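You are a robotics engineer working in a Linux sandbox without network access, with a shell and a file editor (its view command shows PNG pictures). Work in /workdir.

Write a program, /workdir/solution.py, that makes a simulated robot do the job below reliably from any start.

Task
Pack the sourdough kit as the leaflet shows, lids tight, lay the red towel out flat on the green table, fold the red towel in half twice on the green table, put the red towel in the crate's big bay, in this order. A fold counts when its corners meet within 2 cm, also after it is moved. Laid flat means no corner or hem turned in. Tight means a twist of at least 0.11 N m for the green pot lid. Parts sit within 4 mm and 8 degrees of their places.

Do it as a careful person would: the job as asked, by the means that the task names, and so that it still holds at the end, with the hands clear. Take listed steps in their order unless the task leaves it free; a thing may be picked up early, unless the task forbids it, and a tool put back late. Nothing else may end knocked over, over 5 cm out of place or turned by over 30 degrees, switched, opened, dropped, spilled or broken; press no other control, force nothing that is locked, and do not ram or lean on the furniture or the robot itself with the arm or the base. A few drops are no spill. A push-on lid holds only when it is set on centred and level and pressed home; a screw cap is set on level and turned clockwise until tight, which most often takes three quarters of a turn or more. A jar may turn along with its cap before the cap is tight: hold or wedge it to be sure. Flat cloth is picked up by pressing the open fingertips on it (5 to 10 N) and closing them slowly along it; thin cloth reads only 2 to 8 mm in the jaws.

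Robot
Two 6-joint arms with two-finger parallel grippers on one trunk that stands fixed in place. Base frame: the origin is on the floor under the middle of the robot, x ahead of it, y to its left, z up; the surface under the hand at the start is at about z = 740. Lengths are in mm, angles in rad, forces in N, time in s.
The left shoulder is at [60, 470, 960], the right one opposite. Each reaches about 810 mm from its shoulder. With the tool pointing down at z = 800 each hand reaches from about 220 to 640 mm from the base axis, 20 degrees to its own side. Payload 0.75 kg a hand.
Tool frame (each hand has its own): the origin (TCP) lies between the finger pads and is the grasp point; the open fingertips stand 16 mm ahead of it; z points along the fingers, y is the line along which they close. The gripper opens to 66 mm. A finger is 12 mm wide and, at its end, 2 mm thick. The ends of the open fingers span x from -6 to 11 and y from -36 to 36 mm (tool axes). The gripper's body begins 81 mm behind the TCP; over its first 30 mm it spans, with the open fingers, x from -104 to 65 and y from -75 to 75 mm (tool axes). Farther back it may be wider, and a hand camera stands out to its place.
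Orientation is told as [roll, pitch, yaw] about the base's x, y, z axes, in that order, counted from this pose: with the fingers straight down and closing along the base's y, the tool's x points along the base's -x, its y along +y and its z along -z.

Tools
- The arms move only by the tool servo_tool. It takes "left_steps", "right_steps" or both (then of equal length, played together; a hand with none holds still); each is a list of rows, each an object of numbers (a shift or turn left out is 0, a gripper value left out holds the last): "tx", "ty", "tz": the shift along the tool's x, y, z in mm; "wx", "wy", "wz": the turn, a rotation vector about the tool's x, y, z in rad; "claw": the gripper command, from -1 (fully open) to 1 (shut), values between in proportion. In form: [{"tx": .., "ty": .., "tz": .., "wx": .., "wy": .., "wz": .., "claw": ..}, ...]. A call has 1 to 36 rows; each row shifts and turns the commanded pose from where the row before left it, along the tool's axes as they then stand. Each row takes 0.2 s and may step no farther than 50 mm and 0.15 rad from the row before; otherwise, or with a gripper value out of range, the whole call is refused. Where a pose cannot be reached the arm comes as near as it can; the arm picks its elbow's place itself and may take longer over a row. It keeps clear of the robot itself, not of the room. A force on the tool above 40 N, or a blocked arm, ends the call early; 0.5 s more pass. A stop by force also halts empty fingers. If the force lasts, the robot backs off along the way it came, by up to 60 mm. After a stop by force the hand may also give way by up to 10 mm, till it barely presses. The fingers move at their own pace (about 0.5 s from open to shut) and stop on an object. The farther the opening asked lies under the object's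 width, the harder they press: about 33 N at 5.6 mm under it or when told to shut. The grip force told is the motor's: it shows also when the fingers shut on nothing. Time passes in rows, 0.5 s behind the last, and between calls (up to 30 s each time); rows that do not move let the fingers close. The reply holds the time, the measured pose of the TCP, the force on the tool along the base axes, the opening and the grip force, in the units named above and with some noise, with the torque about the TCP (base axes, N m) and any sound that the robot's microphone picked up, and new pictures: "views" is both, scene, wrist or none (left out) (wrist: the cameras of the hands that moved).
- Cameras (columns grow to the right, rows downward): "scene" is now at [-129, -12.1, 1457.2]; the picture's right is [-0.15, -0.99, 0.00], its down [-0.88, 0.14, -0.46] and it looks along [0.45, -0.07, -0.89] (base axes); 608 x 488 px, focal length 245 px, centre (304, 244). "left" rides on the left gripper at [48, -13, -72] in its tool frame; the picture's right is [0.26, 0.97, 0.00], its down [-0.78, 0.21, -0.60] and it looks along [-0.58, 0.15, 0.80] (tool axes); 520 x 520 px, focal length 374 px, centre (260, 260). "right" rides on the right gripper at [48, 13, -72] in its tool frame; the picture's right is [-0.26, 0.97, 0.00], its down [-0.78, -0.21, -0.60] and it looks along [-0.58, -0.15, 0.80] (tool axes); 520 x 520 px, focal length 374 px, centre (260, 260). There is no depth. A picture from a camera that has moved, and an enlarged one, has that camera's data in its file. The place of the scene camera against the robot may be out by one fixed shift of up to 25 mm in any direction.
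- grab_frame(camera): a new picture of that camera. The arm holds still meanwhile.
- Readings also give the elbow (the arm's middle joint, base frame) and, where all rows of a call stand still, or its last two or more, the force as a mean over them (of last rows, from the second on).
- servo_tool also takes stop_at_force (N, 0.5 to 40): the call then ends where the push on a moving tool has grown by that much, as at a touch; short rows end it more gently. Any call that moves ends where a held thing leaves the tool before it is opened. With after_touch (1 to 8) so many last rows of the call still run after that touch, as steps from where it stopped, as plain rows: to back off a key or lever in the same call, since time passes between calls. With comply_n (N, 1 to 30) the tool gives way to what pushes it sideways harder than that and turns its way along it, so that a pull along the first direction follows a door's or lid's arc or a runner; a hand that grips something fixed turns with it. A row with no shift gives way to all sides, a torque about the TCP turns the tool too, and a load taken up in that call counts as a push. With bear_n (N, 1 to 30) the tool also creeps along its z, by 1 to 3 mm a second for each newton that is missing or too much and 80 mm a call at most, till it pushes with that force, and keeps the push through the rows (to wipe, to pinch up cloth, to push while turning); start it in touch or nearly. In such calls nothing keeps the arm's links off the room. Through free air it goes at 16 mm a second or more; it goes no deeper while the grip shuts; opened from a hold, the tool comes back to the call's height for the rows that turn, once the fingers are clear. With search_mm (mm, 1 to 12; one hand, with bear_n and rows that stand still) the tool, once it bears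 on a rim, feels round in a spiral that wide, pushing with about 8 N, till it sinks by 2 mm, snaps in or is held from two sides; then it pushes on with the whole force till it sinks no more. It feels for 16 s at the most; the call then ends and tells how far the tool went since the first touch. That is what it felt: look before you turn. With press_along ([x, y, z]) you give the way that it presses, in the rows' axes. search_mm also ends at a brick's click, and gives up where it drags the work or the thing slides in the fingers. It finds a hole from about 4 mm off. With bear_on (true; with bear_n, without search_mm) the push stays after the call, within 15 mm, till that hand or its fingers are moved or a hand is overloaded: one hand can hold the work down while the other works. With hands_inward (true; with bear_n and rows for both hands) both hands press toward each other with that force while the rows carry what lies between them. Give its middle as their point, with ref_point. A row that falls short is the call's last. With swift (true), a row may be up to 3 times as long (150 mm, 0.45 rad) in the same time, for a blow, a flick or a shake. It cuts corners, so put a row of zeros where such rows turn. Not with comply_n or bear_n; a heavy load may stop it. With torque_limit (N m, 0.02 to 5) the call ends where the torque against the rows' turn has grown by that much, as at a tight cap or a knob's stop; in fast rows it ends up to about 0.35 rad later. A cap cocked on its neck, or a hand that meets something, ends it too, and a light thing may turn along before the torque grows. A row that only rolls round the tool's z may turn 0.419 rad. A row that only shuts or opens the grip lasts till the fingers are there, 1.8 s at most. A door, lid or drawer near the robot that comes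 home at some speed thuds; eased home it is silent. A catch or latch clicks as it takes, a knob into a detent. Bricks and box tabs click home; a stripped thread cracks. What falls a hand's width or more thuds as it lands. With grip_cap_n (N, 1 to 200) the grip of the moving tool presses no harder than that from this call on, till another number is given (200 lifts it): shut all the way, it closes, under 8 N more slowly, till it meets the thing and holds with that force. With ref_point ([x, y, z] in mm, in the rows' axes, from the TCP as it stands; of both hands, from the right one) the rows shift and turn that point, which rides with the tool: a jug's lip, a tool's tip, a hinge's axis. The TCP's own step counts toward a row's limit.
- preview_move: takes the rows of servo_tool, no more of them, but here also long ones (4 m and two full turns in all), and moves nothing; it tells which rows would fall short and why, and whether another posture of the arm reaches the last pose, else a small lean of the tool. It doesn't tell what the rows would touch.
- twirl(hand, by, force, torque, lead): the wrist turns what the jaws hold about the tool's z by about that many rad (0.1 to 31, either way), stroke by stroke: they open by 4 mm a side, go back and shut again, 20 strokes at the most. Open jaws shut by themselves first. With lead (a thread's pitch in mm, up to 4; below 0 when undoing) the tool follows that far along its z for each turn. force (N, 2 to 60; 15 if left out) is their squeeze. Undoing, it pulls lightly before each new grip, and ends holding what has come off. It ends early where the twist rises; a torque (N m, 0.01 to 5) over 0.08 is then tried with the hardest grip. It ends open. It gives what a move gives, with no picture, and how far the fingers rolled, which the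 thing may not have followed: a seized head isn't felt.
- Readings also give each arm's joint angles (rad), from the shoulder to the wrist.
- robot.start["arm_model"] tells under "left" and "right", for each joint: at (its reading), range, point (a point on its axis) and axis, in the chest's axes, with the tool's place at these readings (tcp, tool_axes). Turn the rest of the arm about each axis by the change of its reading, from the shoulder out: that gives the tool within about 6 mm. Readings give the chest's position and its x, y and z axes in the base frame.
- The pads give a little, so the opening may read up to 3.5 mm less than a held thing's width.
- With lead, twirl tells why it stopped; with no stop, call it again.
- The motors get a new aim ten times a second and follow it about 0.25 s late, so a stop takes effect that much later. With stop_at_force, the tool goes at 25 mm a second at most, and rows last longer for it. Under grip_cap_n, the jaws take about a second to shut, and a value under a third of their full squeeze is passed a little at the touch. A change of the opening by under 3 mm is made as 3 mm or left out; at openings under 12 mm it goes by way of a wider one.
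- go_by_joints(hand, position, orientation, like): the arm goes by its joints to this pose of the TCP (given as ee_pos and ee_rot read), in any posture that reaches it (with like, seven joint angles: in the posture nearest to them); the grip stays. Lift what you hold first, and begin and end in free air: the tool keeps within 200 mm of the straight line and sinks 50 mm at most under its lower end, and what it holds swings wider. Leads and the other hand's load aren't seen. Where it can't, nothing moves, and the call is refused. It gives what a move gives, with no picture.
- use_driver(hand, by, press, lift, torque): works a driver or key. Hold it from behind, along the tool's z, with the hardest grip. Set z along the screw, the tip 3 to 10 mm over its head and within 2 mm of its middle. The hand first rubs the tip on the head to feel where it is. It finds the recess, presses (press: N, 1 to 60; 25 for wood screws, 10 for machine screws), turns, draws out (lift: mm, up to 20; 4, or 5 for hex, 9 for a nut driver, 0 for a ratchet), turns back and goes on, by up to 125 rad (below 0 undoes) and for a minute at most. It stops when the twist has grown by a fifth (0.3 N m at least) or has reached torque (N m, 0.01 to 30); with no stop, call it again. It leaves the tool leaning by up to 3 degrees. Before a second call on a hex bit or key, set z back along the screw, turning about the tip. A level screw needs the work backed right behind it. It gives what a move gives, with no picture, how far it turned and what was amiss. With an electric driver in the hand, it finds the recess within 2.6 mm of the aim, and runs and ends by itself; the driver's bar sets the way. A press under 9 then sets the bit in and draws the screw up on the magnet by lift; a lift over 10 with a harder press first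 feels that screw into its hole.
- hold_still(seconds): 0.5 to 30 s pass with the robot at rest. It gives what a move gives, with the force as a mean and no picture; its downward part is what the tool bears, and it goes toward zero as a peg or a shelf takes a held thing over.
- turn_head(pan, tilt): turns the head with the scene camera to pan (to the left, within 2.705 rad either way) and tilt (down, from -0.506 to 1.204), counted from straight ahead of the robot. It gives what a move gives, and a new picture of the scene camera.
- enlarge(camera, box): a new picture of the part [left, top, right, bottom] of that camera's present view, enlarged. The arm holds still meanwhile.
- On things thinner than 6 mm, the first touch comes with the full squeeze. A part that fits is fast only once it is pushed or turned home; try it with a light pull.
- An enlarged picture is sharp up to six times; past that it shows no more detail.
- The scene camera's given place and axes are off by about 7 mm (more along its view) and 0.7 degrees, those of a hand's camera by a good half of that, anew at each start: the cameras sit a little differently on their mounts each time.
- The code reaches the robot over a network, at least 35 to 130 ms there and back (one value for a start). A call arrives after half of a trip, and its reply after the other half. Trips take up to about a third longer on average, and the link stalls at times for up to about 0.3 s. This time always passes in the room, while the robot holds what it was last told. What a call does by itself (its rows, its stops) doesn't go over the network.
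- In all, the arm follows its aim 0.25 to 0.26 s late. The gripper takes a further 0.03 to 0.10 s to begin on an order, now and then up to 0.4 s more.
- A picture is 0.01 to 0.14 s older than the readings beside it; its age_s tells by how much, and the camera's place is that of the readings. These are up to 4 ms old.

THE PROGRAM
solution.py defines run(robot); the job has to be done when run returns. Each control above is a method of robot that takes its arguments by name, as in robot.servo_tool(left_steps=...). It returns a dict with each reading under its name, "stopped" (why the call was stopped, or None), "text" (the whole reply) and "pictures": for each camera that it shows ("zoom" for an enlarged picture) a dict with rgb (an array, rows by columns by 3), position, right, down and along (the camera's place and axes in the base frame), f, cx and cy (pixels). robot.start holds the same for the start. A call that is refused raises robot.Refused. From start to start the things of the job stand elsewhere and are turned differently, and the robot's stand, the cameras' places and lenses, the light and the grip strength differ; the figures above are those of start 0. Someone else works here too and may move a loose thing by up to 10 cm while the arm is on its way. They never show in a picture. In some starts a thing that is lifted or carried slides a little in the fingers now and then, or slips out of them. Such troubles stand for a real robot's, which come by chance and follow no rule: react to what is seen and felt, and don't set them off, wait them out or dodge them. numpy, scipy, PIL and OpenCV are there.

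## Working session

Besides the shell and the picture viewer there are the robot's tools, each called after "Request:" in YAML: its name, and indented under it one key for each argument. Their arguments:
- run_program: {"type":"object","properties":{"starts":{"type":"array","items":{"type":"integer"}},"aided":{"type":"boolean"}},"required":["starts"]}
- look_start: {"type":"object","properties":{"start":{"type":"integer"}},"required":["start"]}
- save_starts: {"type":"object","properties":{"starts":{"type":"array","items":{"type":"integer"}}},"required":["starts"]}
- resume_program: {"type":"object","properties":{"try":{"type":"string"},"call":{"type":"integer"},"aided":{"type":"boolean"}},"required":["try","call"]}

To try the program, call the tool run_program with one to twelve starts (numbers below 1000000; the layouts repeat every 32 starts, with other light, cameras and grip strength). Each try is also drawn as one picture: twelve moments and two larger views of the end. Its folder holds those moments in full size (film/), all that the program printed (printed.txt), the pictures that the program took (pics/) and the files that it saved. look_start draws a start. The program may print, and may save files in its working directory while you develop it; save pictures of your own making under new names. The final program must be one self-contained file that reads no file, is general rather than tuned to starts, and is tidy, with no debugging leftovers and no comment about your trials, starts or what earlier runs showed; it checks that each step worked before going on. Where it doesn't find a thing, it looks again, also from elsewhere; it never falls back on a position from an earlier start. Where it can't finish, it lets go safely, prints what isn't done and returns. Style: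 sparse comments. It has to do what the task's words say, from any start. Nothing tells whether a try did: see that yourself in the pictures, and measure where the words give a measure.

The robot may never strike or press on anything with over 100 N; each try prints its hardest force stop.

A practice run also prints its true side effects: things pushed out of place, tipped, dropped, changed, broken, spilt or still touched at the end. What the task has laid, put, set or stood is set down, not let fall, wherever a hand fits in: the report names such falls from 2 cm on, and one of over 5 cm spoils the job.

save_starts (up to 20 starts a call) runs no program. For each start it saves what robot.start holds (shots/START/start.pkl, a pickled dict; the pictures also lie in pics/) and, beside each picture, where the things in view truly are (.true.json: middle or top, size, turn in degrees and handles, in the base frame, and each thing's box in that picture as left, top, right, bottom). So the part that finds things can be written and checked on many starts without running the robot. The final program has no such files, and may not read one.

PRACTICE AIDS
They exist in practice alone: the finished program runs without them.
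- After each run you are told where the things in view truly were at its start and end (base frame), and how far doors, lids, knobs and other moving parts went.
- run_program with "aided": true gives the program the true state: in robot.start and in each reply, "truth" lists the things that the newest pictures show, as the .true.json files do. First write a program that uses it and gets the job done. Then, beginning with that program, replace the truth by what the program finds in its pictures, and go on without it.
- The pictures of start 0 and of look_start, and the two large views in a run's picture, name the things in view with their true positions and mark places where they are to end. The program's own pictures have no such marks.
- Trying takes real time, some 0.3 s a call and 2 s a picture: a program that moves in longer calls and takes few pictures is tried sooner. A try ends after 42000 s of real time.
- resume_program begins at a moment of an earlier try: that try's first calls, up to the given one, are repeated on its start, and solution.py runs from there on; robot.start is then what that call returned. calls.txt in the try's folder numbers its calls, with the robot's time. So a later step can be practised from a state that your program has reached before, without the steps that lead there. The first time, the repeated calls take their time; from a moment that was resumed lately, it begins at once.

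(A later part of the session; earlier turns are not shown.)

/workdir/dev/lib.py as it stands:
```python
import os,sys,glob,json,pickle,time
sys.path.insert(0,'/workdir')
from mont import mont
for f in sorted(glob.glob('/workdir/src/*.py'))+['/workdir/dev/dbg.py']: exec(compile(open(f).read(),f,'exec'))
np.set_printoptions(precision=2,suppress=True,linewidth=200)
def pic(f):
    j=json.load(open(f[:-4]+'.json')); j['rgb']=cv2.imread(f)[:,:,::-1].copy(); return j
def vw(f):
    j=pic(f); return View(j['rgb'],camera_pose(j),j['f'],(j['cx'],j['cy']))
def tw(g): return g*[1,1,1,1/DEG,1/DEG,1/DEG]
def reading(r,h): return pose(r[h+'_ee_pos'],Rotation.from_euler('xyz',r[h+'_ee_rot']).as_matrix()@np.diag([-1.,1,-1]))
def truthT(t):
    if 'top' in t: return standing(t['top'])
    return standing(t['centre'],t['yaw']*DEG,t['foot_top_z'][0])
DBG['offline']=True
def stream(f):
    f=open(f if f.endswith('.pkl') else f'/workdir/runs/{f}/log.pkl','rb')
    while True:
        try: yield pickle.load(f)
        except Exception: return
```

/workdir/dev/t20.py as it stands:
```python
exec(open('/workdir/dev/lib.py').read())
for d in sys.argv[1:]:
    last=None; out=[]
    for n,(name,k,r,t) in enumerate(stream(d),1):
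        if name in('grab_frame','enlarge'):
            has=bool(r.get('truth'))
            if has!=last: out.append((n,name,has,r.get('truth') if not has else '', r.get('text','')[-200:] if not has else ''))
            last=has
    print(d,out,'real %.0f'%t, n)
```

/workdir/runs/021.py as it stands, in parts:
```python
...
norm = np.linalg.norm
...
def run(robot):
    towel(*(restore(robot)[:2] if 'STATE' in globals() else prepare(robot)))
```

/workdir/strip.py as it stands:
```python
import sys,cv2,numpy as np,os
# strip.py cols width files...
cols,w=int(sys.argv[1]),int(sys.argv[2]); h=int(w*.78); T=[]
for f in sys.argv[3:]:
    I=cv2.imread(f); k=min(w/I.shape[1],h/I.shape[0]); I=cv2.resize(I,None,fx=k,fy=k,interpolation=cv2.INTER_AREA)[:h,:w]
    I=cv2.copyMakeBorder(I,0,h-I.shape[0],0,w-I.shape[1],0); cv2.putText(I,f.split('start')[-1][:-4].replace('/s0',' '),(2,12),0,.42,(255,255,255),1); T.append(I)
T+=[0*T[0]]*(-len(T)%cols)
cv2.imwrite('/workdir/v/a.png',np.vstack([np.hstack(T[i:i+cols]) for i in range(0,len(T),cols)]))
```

```bash
cd /workdir; cat > dev/tl.py <<'E'
import sys,re,ast,numpy as np
# compact towel log
for d in sys.argv[1:]:
    print('\n==',d,end=' '); on=False; last=None; look=''
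    for l in open(f'/workdir/runs/{d}/out.txt'):
        on|='origin' in l
        if not on or 'moved True' in l: continue
        n=l.split()[0]
        if 'look area' in l: look=n+' '+l.split('look')[1].split('[[')[0]
        elif 'CLOTH' in l:
            last=np.array(ast.literal_eval(re.search(r'\[\[.*\]\]',l).group()))
            if 'CLOTH  ' not in l: print('\n  ',n,l.split()[3],last[:,:2].tolist() if last[:,2].max()<790 else last.tolist(),end='')
        elif ' pinch ' in l:
            p=np.array(re.search(r'\[(.*?)\]',l).group(1).split(),float); D=np.linalg.norm(last-p,axis=1)
            print(f"| {n}{l.split()[3][0].upper()} c{D.argmin()}@{D.min():.0f} w{l.split(']')[2].split()[0]}",end=' ')
        elif ' span ' in l: print('s%.0f'%float(l.split()[-1]),end=' ')
        elif 'CHECKPOINT hem' in l: pass
        elif 'held thing left' in l: print('LEFT',end=' ')
        else: print('\n  ',l.strip()[:110],'<',look if 'CHECK' in l else '',end=' ')
E
python3 dev/tl.py 021_start{0,1,2,3,4,5,8,10,11,15,22,25}; python3 dev/t20.py 021_start{0,1,2,11}
```

```text
== 021_start0 
   87 178s origin [268.  66. 740.] [np.int64(45), np.int64(0), np.int64(90)] (0, 0, 6) <  | 94L c3@26 w2.5 | 106R c1@9 w4.0 s336 | 127L c0@48 w2.2 s269 | 147R c3@43 w2.2 s330 | 167L c1@28 w2.2 s425 | 186R c0@29 w2.5 s299 | 205L c0@44 w2.5 s487 | 227R c3@46 w2.9 s358 | 244L c1@10 w2.2 s407 | 262R c2@45 w2.2 s302 | 281L c0@40 w2.2 s476 
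   300 578s   ! servo_tool {'right hand out of reach, approached as far as the arm can': 'row 5 (row 5: joint 2 a <  | 302R c3@25 w1.8 
   302 581s TROUBLE the towel does not lie flat <  
== 021_start1 
   94 174s origin [268.   72.3 740. ] [np.int64(45), np.int64(0), np.int64(90)] (0, 0, -8) <  | 101L c3@37 w2.0 | 113R c1@42 w2.3 s435 | 134R c0@41 w2.0 s333 
   144 268s SLANT 45 <  | 150L c2@34 w2.0 | 150R c1@51 w2.0 s322 
   162 304s CHECKPOINT flat < 162  area 1.013 flaw 5.1 [394.  352.8 391.7 351.9]  LEFT | 169L c3@167 w2.0 | 169R c0@173 w2.0 s369 
   175 laidA [[481, -131], [479, -126], [477, 266], [478, 260]]
   177 hung [[490, -130], [480, -126], [481, 266], [496, 259]]
   179 laidB [[482, -130], [478, -126], [478, 266], [479, 259]]
   182 344s CHECKPOINT fold1 < 164  area 1.013 flaw 5.1 [394.  352.7 391.7 351.9]  | 190L c3@201 w2.0 
   194 laidA [[478, 136], [439, 161], [437, 174], [433, 161]]
   196 hung [[460, 155], [405, 143], [424, 178], [414, 198]]
   198 laidB [[474, 127], [388, 106], [427, 168], [441, 156]]
   201 389s CHECKPOINT fold2 < 184  area 0.493 flaw 4.7 [398.3 170.4 391.7 169.3]  | 209R c1@122 w2.3 
   209 401s stow 6.25481346506524 [ 0. -1. -0.] [ 581.1 -347.6  745. ] <  
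   211 carry [[470, 22, 823], [393, -44, 744], [376, 53, 741], [407, 42, 831]]
   214 bay [[628, -225], [495, -190], [577, -121], [603, -218]]
   219 418s   TRUE crate [513.0, -316.0, 758.0] tilt 0 yaw -87.0 est-true [ 0.9 -0.9  0. ] tilt 0.0 yaw -87.1 {} <  
== 021_start2 
   123 235s origin [268.   73.5 740. ] [np.int64(90), np.int64(45), np.int64(0)] (0, 0, 6) <  | 130L c3@39 w2.9 | 142R c1@37 w2.6 s353 | 162L c0@36 w2.3 s279 | 183R c3@35 w2.6 s327 | 203L c1@48 w2.0 s383 | 222R c0@5 w3.2 s260 
   236 440s TROUBLE the towel cannot be reached <  | 251L c1@16 w4.6 s250 
   270 505s   ! servo_tool {'right hand out of reach, approached as far as the arm can': 'row 4 (row 4: joint 2 a <  | 272R c3@24 w3.5 s354 | 292L c0@55 w3.8 s300 
   311 581s   ! servo_tool {'right hand out of reach, approached as far as the arm can': 'row 5 (row 5: joint 2 a <  | 313R c3@76 w2.0 s331 | 336L c1@25 w2.3 
   336 622s TROUBLE the towel does not lie flat <  
== 021_start3 
   103 215s origin [268.  30. 740.] [np.int64(0), np.int64(90), np.int64(45)] (0, 0, -8) <  | 110R c3@58 w2.5 | 122L c1@37 w2.9 s387 
   142 288s   ! servo_tool {'right hand out of reach, approached as far as the arm can': 'row 5 (row 5: joint 2 a <  | 144R c2@33 w2.9 s299 
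   156 316s SLANT 0 <  | 162L c0@50 w2.2 | 162R c3@19 w2.2 s307 
   174 348s CHECKPOINT flat < 174  area 1.019 flaw 6.6 [399.  352.8 388.8 354.2]  | 180L c1@160 w2.5 | 180R c2@169 w2.5 s370 
   186 laidA [[466, 248], [461, 232], [470, -143], [463, -151]]
   188 hung [[489, 240], [498, 222], [481, -150], [480, -148]]
   190 laidB [[467, 246], [462, 231], [473, -145], [464, -152]]
   193 392s CHECKPOINT fold1 < 176  area 1.019 flaw 6.6 [399.  352.8 388.7 354.1]  | 200L c2@193 w3.2 
   204 laidA [[447, 199], [425, 179], [464, 172], [444, 190]]
   206 hung [[452, 216], [426, 224], [470, 180], [453, 186]]
   208 laidB [[450, 195], [420, 180], [469, 167], [446, 189]]
   211 443s CHECKPOINT fold2 < 195  area 0.495 flaw 7.2 [397.  169.3 393.8 171.9]  
   217 452s   ! servo_tool {'right hand out of reach, approached as far as the arm can': 'row 6 (row 6: joint 2 a <  | 218R c2@196 w3.2 
   218 454s stow 2.058893186476922 [-0.3 -1.   0. ] [ 565.4 -453.8  745. ] <  
   220 carry [[470, 54, 845], [437, 65, 869], [416, -22, 820], [467, 24, 840]]
   223 bay [[671, -303], [632, -297], [618, -370], [662, -334]]
   228 472s   TRUE crate [553.0, -454.0, 758.0] tilt 0 yaw -15.0 est-true [ 1.4 -1.1 -0. ] tilt 0.0 yaw -14.9 {} <  
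== 021_start4 
   102 193s origin [268.   78.5 740. ] [np.int64(45), np.int64(0), np.int64(90)] (0, 0, 6) <  | 109R c3@45 w2.9 | 121L c1@23 w3.1 s344 
   142 267s   ! servo_tool {'right hand out of reach, approached as far as the arm can': 'row 3 (row 3: joint 2 a <  | 144R c3@43 w2.1 s340 
   155 295s SLANT 45 <  
   157 295s TROUBLE the towel cannot be reached <  | 167R c3@34 w4.3 | 178L c1@49 w2.5 s379 
   201 375s   ! servo_tool {'right hand out of reach, approached as far as the arm can': 'row 4 (row 4: joint 2 a <  | 203R c0@23 w1.5 s256 | 221L c2@43 w2.7 s442 | 244R c1@42 w2.5 s343 | 261L c3@80 w2.2 s362 
   277 511s TROUBLE the towel cannot be reached <  
   290 536s   ! servo_tool {'right hand out of reach, approached as far as the arm can': 'row 6 (row 6: joint 2 a <  | 291R c1@39 w3.6 s315 LEFT | 313L c2@39 w0.0 | 325L c2@44 w2.5 
   325 598s TROUBLE the towel does not lie flat <  
== 021_start5 
   103 210s origin [268.  30. 740.] [np.int64(0), np.int64(90), np.int64(45)] (0, 0, 6) <  | 110R c3@37 w2.6 
   121 245s   ! servo_tool {'left hand out of reach, approached as far as the arm can': 'row 5 (row 5: joint 2 at <  | 123L c1@27 w2.3 s333 
   141 281s   ! servo_tool {'right hand out of reach, approached as far as the arm can': 'row 3 (row 3: joint 2 a <  | 143R c0@55 w0.0 
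   153 304s   ! servo_tool {'right hand out of reach, approached as far as the arm can': 'row 3 (row 3: joint 2 a <  | 155R c0@79 w0.0 
   165 327s   ! servo_tool {'right hand out of reach, approached as far as the arm can': 'row 2 (row 2: joint 2 a <  | 167R c2@92 w0.0 
   171 341s TROUBLE the fingers miss the towel <  
   184 365s   ! servo_tool {'right hand out of reach, approached as far as the arm can': 'row 3 (row 3: joint 2 a <  | 186R c3@6 w3.0 s250 | 204L c2@22 w3.0 s333 | 227R c1@30 w2.6 s351 
   239 465s SLANT 0 <  | 245L c3@24 w2.6 | 245R c0@35 w2.3 s307 | 264L c3@7 w8.2 | 264R c0@30 w2.6 s319 
   275 532s SLANT 90 <  | 281L c2@23 w2.6 | 281R c1@27 w2.6 s356 
   291 564s CHECKPOINT flat < 291  area 1.011 flaw 6.7 [392.6 346.6 393.7 355.8]  | 297L c2@167 w2.3 | 297R c1@164 w2.3 s365 
   302 laidA [[492, -168], [467, -174], [479, 222], [481, 217]]
   304 hung [[512, -172], [483, -173], [495, 217], [522, 205]]
   306 laidB [[491, -171], [468, -175], [481, 221], [482, 216]]
   309 607s CHECKPOINT fold1 < 293  area 1.011 flaw 6.7 [392.6 346.6 393.6 355.8]  | 316L c3@208 w2.6 
   320 laidA [[479, 89], [456, 127], [471, 156], [467, 168]]
   322 hung [[462, 124], [435, 152], [452, 160], [457, 186]]
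   324 laidB [[476, 61], [455, 131], [479, 151], [477, 165]]
   327 651s CHECKPOINT fold2 < 311  area 0.508 flaw 8.3 [395.9 181.4 393.7 171.1]  
   333 660s   ! servo_tool {'right hand out of reach, approached as far as the arm can': 'row 6 (row 6: joint 2 a <  | 335R c0@100 w8.2 
   335 662s stow 0.05693535975950681 [ 0. -1.  0.] [ 528.6 -529.9  745. ] <  
   337 carry [[503, -3, 810], [472, 23, 866], [495, 39, 869], [483, 60, 873]]
   340 bay [[614, -413], [564, -422], [604, -387], [601, -382]]
   345 681s   TRUE crate [478.0, -492.0, 758.0] tilt 0 yaw -89.0 est-true [ 0.6 -1.5  0. ] tilt 0.0 yaw -89.2 {} <  
== 021_start8 
   96 200s origin [268.   98.5 740. ] [np.int64(90), np.int64(45), np.int64(0)] (0, 0, -8) <  | 104R c3@38 w1.9 | 117L c1@15 w3.0 s439 | 144R c2@25 w2.2 s344 
   157 304s SLANT 90 <  | 163L c0@27 w2.6 | 163R c3@18 w1.9 s377 | 180L c0@29 w2.2 | 180R c3@23 w3.0 s343 | 196L c1@18 w3.0 s453 | 216R c2@25 w2.6 s339 
   228 441s SLANT 45 <  | 234L c0@38 w2.2 | 234R c3@26 w2.2 s312 | 251L c0@30 w3.0 | 251R c3@21 w2.2 s365 | 269L c1@59 w7.4 s428 
   289 559s   ! servo_tool {'right hand out of reach, approached as far as the arm can': 'row 6 (row 6: joint 2 a <  | 290R c2@21 w2.6 s279 | 310L c0@29 w3.0 s493 | 336R c3@26 w2.6 s340 
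   348 662s SLANT 0 <  | 354L c1@22 w2.2 | 354R c2@27 w2.6 s308 
   367 697s TROUBLE the towel does not lie flat <  
== 021_start10 
   100 183s origin [268.   64.6 740. ] [np.int64(0), np.int64(90), np.int64(45)] (0, 0, -8) <  | 107L c3@43 w2.2 | 119R c1@37 w2.8 s469 | 143L c2@39 w2.8 s338 
   155 279s SLANT 0 <  | 161L c3@38 w2.5 | 161R c0@28 w2.0 s303 
   172 312s CHECKPOINT flat < 172  area 1.028 flaw 6.4 [396.3 358.6 392.5 353.4]  | 178L c2@174 w2.2 | 178R c1@169 w2.2 s364 
   183 laidA [[468, -130], [472, -122], [473, 262], [467, 269]]
   185 hung [[479, -130], [493, -122], [498, 261], [482, 265]]
   187 laidB [[469, -130], [473, -122], [473, 263], [467, 269]]
   190 360s CHECKPOINT fold1 < 174  area 1.028 flaw 6.7 [396.4 358.6 392.4 353.4]  | 197L c1@201 w3.2 
   201 laidA [[467, 156], [462, 127], [492, 150], [462, 172]]
   203 hung [[454, 162], [451, 153], [447, 206], [442, 174]]
   205 laidB [[455, 174], [454, 164], [479, 160], [445, 180]]
   208 414s CHECKPOINT fold2 < 192  area 0.503 flaw 6.9 [397.9 176.  392.1 171.5]  | 215R c1@185 w3.2 
   215 426s stow 1.2665394449278722 [ 0.9 -0.4 -0. ] [ 516.9 -368.   745. ] <  
   217 carry [[436, 9, 828], [428, 25, 810], [472, 24, 855], [439, 24, 832]]
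   220 bay [[414, -256], [407, -280], [417, -216], [396, -255]]
   225 445s   TRUE crate [531.0, -369.0, 758.0] tilt 0 yaw 65.0 est-true [ 1.7 -1.3  0. ] tilt 0.0 yaw 65.4 {} <  
== 021_start11 
   93 177s origin [292.4  76.6 740. ] [np.int64(90), np.int64(45), np.int64(0)] (0, 0, -8) <  | 100L c3@28 w3.0 | 112R c1@23 w2.5 s432 | 134L c2@21 w2.5 s308 | 152R c0@74 w2.2 s398 | 173L c3@22 w2.0 s278 
   186 355s SLANT 90 <  | 192L c2@11 w3.0 | 192R c1@11 w2.2 s362 | 210L c2@37 w4.0 | 210R c1@10 w2.2 s306 
   221 428s SLANT 45 <  | 227L c3@29 w2.0 | 227R c0@33 w0.0 | 238L c3@36 w2.5 | 238R c0@37 w3.0 s311 | 256L c3@26 w2.5 | 256R c0@26 w2.2 s345 
   266 525s SLANT 0 <  | 272L c2@27 w2.0 | 272R c1@32 w2.8 s270 | 289L c2@14 w2.5 | 289R c1@58 w0.0 | 300L c2@27 w2.5 | 300R c1@71 w0.0 | 311L c2@49 w1.8 | 311R c1@84 w2.2 s304 
   322 643s SLANT 90 <  | 328L c3@5 w2.2 | 328R c0@16 w3.0 s372 | 344L c3@67 w3.5 | 344R c0@45 w3.2 s287 
   359 721s   ! servo_tool {'left hand out of reach, approached as far as the arm can': 'row 4 (row 4: joint 2 at <  | 361L c2@151 w3.5 s238 
   376 754s TROUBLE the towel cannot be reached <  
   386 771s TROUBLE the towel cannot be reached <  
   389 776s TROUBLE the towel does not lie flat <  
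== 021_start15 
   105 224s origin [268.  30. 740.] [np.int64(90), np.int64(45), np.int64(0)] (0, 0, 6) <  | 111R c3@47 w2.6 
   122 256s   ! servo_tool {'left hand out of reach, approached as far as the arm can': 'row 3 (row 3: joint 2 at <  | 124L c0@26 w3.6 s351 
   146 298s   ! servo_tool {'right hand out of reach, approached as far as the arm can': 'row 4 (row 4: joint 2 a <  | 148R c2@82 w2.0 s321 
   171 339s   ! servo_tool {'left hand out of reach, approached as far as the arm can': 'row 6 (row 6: joint 2 at <  | 173L c1@37 w6.9 s321 
   190 376s   ! servo_tool {'right hand out of reach, approached as far as the arm can': 'row 5 (row 5: joint 2 a <  | 192R c3@16 w2.3 s313 
   211 413s   ! servo_tool {'left hand out of reach, approached as far as the arm can': 'row 4 (row 4: joint 2 at <  | 213L c1@37 w5.3 s298 
   229 449s   ! servo_tool {'right hand out of reach, approached as far as the arm can': 'row 4 (row 4: joint 2 a <  | 231R c3@45 w1.7 s304 | 250L c1@33 w4.0 s367 
   268 523s   ! servo_tool {'right hand out of reach, approached as far as the arm can': 'row 3 (row 3: joint 2 a <  | 270R c3@3 w2.3 s409 | 289L c0@36 w3.0 s372 | 308R c2@28 w2.6 s480 | 328L c1@30 w2.6 
   328 635s TROUBLE the towel does not lie flat <  
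== 021_start22 
   105 231s origin [268.  30. 740.] [np.int64(0), np.int64(90), np.int64(45)] (0, 0, -8) <  | 112R c3@19 w2.5 LEFT | 125L c1@56 w7.3 s394 
   148 314s   ! servo_tool {'right hand out of reach, approached as far as the arm can': 'row 4 (row 4: joint 2 a <  | 150R c0@43 w0.0 
   160 339s   ! servo_tool {'right hand out of reach, approached as far as the arm can': 'row 4 (row 4: joint 2 a <  | 162R c0@48 w2.0 s294 | 181L c2@19 w2.2 s496 | 204L c3@37 w2.8 s348 | 222R c1@94 w2.2 s429 | 242R c2@15 w2.5 s325 | 260L c1@49 w2.8 s212 | 279R c3@35 w4.8 s378 | 303L c0@33 w2.2 s312 | 321R c2@43 w3.6 s499 | 349L c1@40 w7.0 
   349 682s TROUBLE the towel does not lie flat <  
== 021_start25 
   103 196s origin [268.   76.9 740. ] [np.int64(0), np.int64(90), np.int64(45)] (0, 0, -8) <  | 110L c3@47 w3.6 
   122 230s   ! servo_tool {'right hand out of reach, approached as far as the arm can': 'row 3 (row 3: joint 2 a <  | 124R c1@12 w1.7 s353 | 146L c0@36 w2.8 s341 | 167R c2@90 w2.5 s421 | 188L c1@21 w2.5 s341 
   202 369s TROUBLE the towel cannot be reached <  
   216 395s   ! servo_tool {'right hand out of reach, approached as far as the arm can': 'row 3 (row 3: joint 2 a <  | 218R c2@27 w0.0 
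   229 418s   ! servo_tool {'right hand out of reach, approached as far as the arm can': 'row 3 (row 3: joint 2 a <  | 231R c2@36 w0.0 
   242 442s   ! servo_tool {'right hand out of reach, approached as far as the arm can': 'row 3 (row 3: joint 2 a <  | 244R c2@45 w0.0 
   248 455s TROUBLE the fingers miss the towel <  
   257 468s TROUBLE the towel cannot be reached <  
   267 484s TROUBLE the towel cannot be reached <  
   277 500s TROUBLE the towel cannot be reached <  
   287 516s TROUBLE the towel cannot be reached <  
   301 542s   ! servo_tool {'right hand out of reach, approached as far as the arm can': 'row 6 (row 6: joint 2 a <  | 302R c3@20 w2.5 
   302 543s TROUBLE the towel does not lie flat <  021_start0 [(4, 'grab_frame', True, '', '')] real 7145 302
021_start1 [(4, 'grab_frame', True, '', '')] real 3623 219
021_start2 [(4, 'grab_frame', True, '', '')] real 8166 336
021_start11 [(4, 'grab_frame', True, '', '')] real 8537 389
```

```bash
cd /workdir && python3 strip.py 8 250 $(for s in 1 3 5 10; do ls runs/021_start$s/s*.jpg | tail -9 | grep -v bay_right; done); which gcc g++ cc clang rustc tcc; python3 -c "import numba" ; python3 -c "import mujoco"; pip list 2>/dev/null | head -40
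```

```text
which: no gcc in (/usr/local/sbin:/usr/local/bin:/usr/sbin:/usr/bin:/sbin:/bin)
which: no g++ in (/usr/local/sbin:/usr/local/bin:/usr/sbin:/usr/bin:/sbin:/bin)
which: no cc in (/usr/local/sbin:/usr/local/bin:/usr/sbin:/usr/bin:/sbin:/bin)
which: no clang in (/usr/local/sbin:/usr/local/bin:/usr/sbin:/usr/bin:/sbin:/bin)
which: no rustc in (/usr/local/sbin:/usr/local/bin:/usr/sbin:/usr/bin:/sbin:/bin)
which: no tcc in (/usr/local/sbin:/usr/local/bin:/usr/sbin:/usr/bin:/sbin:/bin)
Traceback (most recent call last):
  File "<string>", line 1, in <module>
    import numba
ModuleNotFoundError: No module named 'numba'
```

View /workdir/v/a.png

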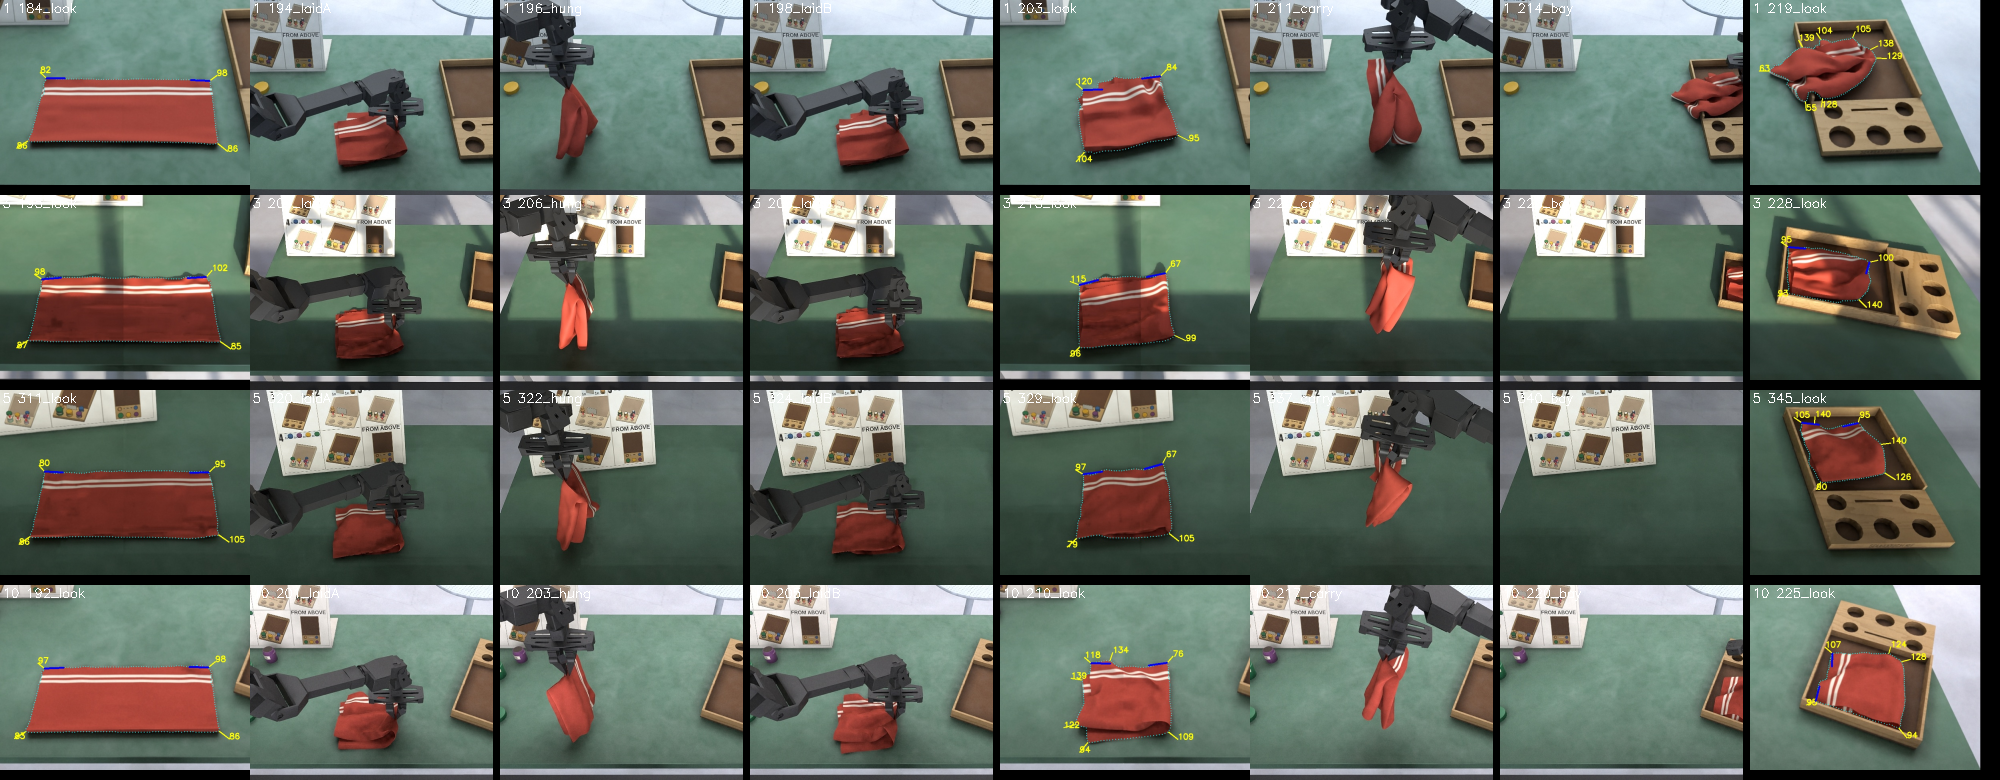

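```bash
cd /tmp && python3 -c "import mujoco; print(mujoco.__version__)"; python3 --version; cd /workdir; python3 strip.py 8 250 $(for s in 0 2 15 22; do ls runs/021_start$s/s*_look.jpg | awk 'NR%2==0' | head -8; done)
```

```text
3.10.0
Python 3.13.15
```

View /workdir/v/a.png

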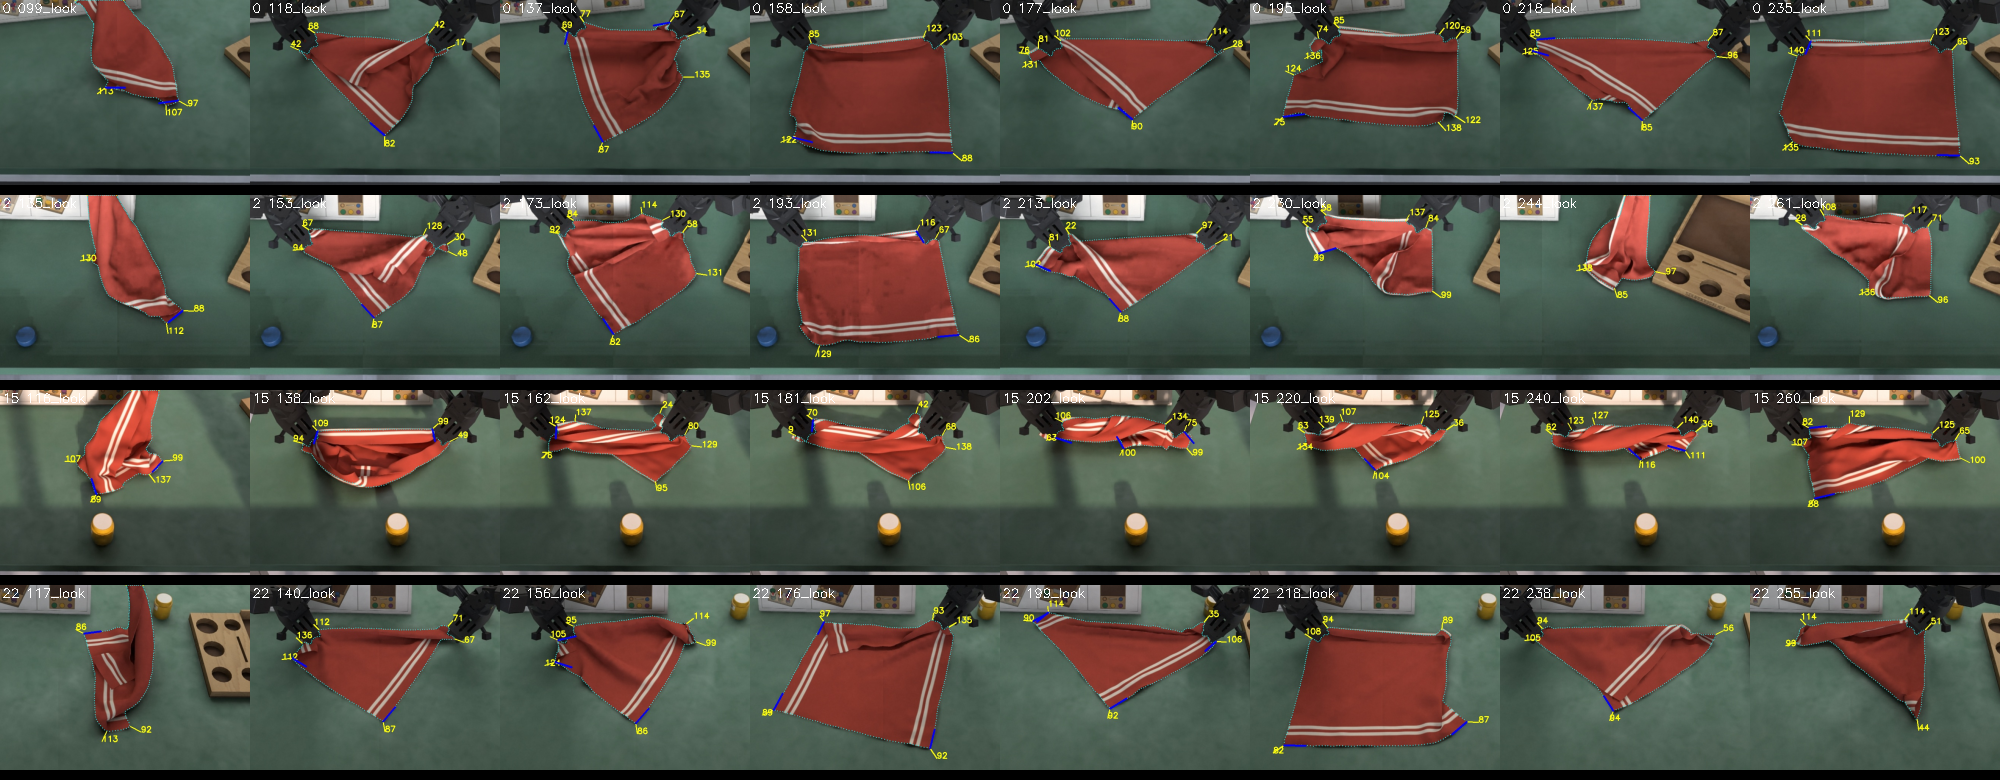

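```bash
cd /workdir && python3 - <<'E'
import glob,re,os,subprocess
F=[]
for s in (1,3,5,8,10,11,4):
    L=open(f'runs/021_start{s}/out.txt').read().splitlines()
    for i,l in enumerate(L):
        if 'SLANT' in l:
            ns=[(j,int(m.split()[0])) for j,m in enumerate(L) if j>i and 'look area' in m]
            sp=next((j for j,m in enumerate(L) if j>i and ' span ' in m))
            a=[n for j,n in ns if j<sp][-1 if s!=4 else 0]; b=[(j,n) for j,n in ns if j>sp][0]
            print(s,l,'->',L[b[0]].split('[[')[0])
            F+=[f'runs/021_start{s}/s{n:04d}_look.jpg' for n in (a,b[1])]
subprocess.run(['python3','strip.py','6','330']+F)
E
```

```text
1 144 268s SLANT 45 -> 162 304s   look area 1.013 flaw 5.1 [394.  352.8 391.7 351.9] 
3 156 316s SLANT 0 -> 174 348s   look area 1.019 flaw 6.6 [399.  352.8 388.8 354.2] 
5 239 465s SLANT 0 -> 257 497s   look area 0.945 flaw 17.6 [375.1 345.6 401.  326.7] 
5 275 532s SLANT 90 -> 291 564s   look area 1.011 flaw 6.7 [392.6 346.6 393.7 355.8] 
8 157 304s SLANT 90 -> 174 337s   look area 1.003 flaw 14.2 [395.8 338.8 393.3 359.8] 
8 228 441s SLANT 45 -> 245 478s   look area 1.010 flaw 16.4 [395.8 352.8 392.7 345.4] 
8 348 662s SLANT 0 -> 367 697s   look area 0.880 flaw 12.5 [371.4 310.5 387.  324.1] 
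10 155 279s SLANT 0 -> 172 312s   look area 1.028 flaw 6.4 [396.3 358.6 392.5 353.4] 
11 186 355s SLANT 90 -> 204 390s   look area 0.893 flaw 13.0 [395.1 300.  391.5 317.6] 
11 221 428s SLANT 45 -> 250 490s   look area 1.003 flaw 15.6 [395.3 346.  389.6 354. ] 
11 266 525s SLANT 0 -> 283 559s   look area 0.965 flaw 14.7 [384.1 336.1 397.4 342. ] 
11 322 643s SLANT 90 -> 338 677s   look area 0.790 flaw 10.6 [388.3 291.1 397.8 258.5] 
4 155 295s SLANT 45 -> 193 356s   look area 0.457 flaw 54.9 [325.8 173.5 212.6 310.3] 
```

View /workdir/v/a.png

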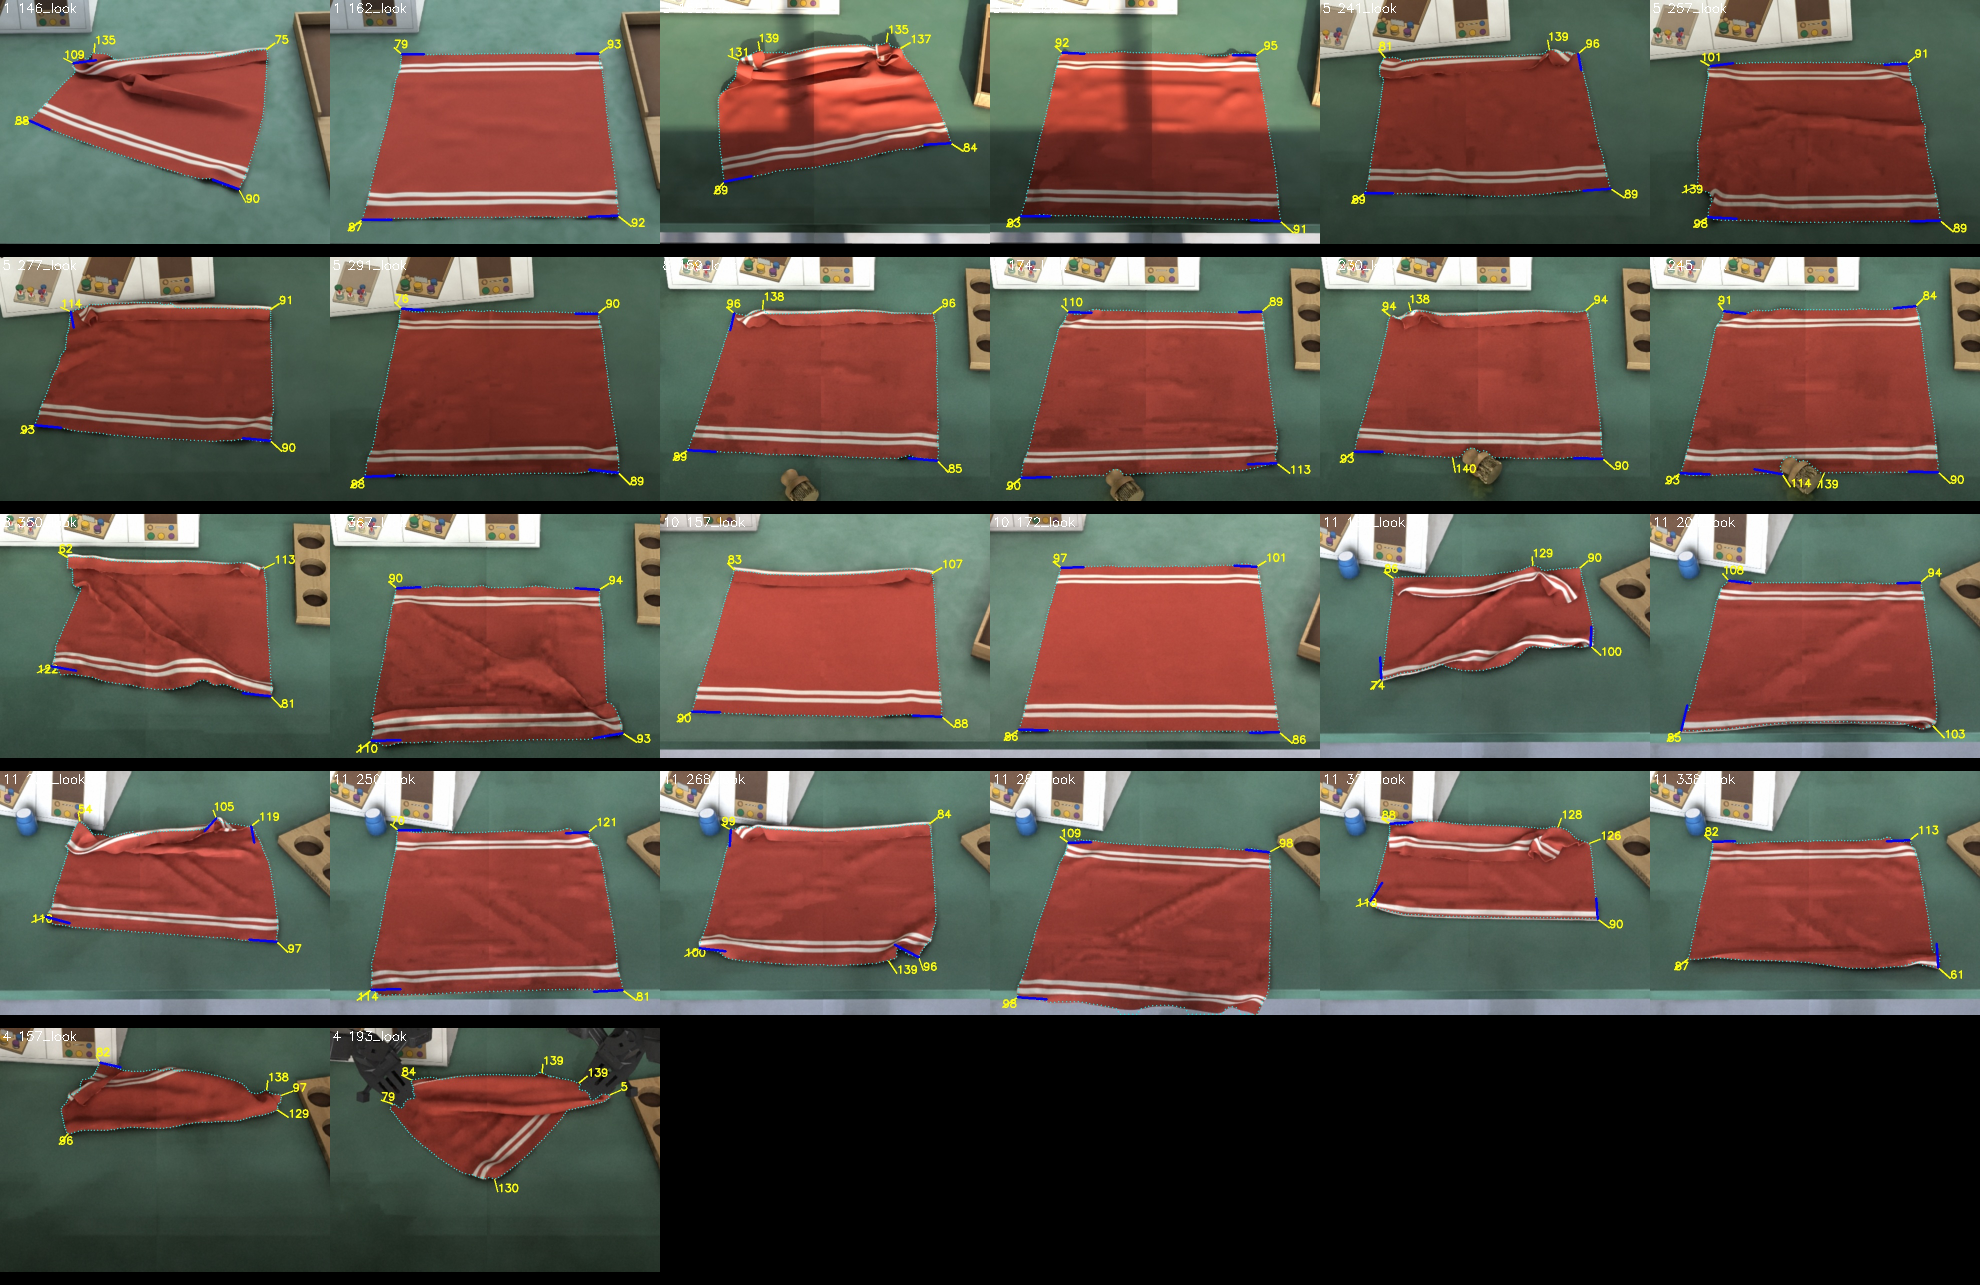

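```bash
cd /workdir && ls && wc -l src/*.py dev/*.py && cat build.py && ls runs | tail -30
```

```text
build.py
camerr.py
ck.py
dev
lay.py
mont.py
pics
runs
shots
solution.py
src
start0
strip.py
v
    94 src/10_geom.py
   371 src/20_view.py
    40 src/30_kin.py
   255 src/40_rig.py
   248 src/50_scene.py
    71 src/55_plan.py
   419 src/60_kit.py
   390 src/70_towel.py
    29 dev/an1.py
    40 dev/base0.py
    15 dev/col0.py
    11 dev/crate0.py
    68 dev/crate1.py
    86 dev/dbg.py
    17 dev/fin0.py
    17 dev/geo0.py
    14 dev/h1.py
    20 dev/h2.py
    33 dev/h3.py
    32 dev/kin0.py
    20 dev/lib.py
    64 dev/mock.py
    18 dev/plan_pic.py
    35 dev/replay.py
     1 dev/state.py
    21 dev/t1.py
    21 dev/t10.py
     5 dev/t11.py
    41 dev/t12.py
    38 dev/t13.py
    15 dev/t14.py
    13 dev/t15.py
     7 dev/t16.py
    11 dev/t17.py
     7 dev/t18.py
     7 dev/t19.py
    40 dev/t2.py
     9 dev/t20.py
     8 dev/t21.py
    14 dev/t22.py
    17 dev/t23.py
    28 dev/t3.py
    35 dev/t4.py
    10 dev/t5.py
    20 dev/t6.py
    13 dev/t7.py
     9 dev/t8.py
    18 dev/t9.py
    19 dev/tl.py
    21 dev/vis0.py
     7 dev/x1.py
    25 dev/x2.py
    57 dev/x3.py
    26 dev/x4.py
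    40 dev/x5.py
    23 dev/x6.py
  3033 total
import sys,glob,re
# build.py [final] [extra files...]
args=sys.argv[1:]; final='final' in args; extra=[a for a in args if a.endswith('.py')]
out=next((a[2:] for a in args if a.startswith('o=')),'solution.py')
parts=[open(f).read().rstrip('\n') for f in sorted(glob.glob('/workdir/src/*.py'))]
s='\n\n\n'.join(parts)+'\n'
if final: s=''.join(l for l in s.splitlines(True) if '#DBG' not in l)
else: s+='\n\n'+open('/workdir/dev/dbg.py').read()+''.join('\n\n'+open(f).read() for f in extra)
open(out,'w').write(s); compile(s,out,'exec')
015_start15
015_start22
015_start25
015_start8
016_start22
017_start22
018_start22
019.py
019_start0
019_start1
019_start10
019_start2
019_start22
019_start4
019_start5
019_start8
020_start4
021.py
021_start0
021_start1
021_start10
021_start11
021_start15
021_start2
021_start22
021_start25
021_start3
021_start4
021_start5
021_start8
```

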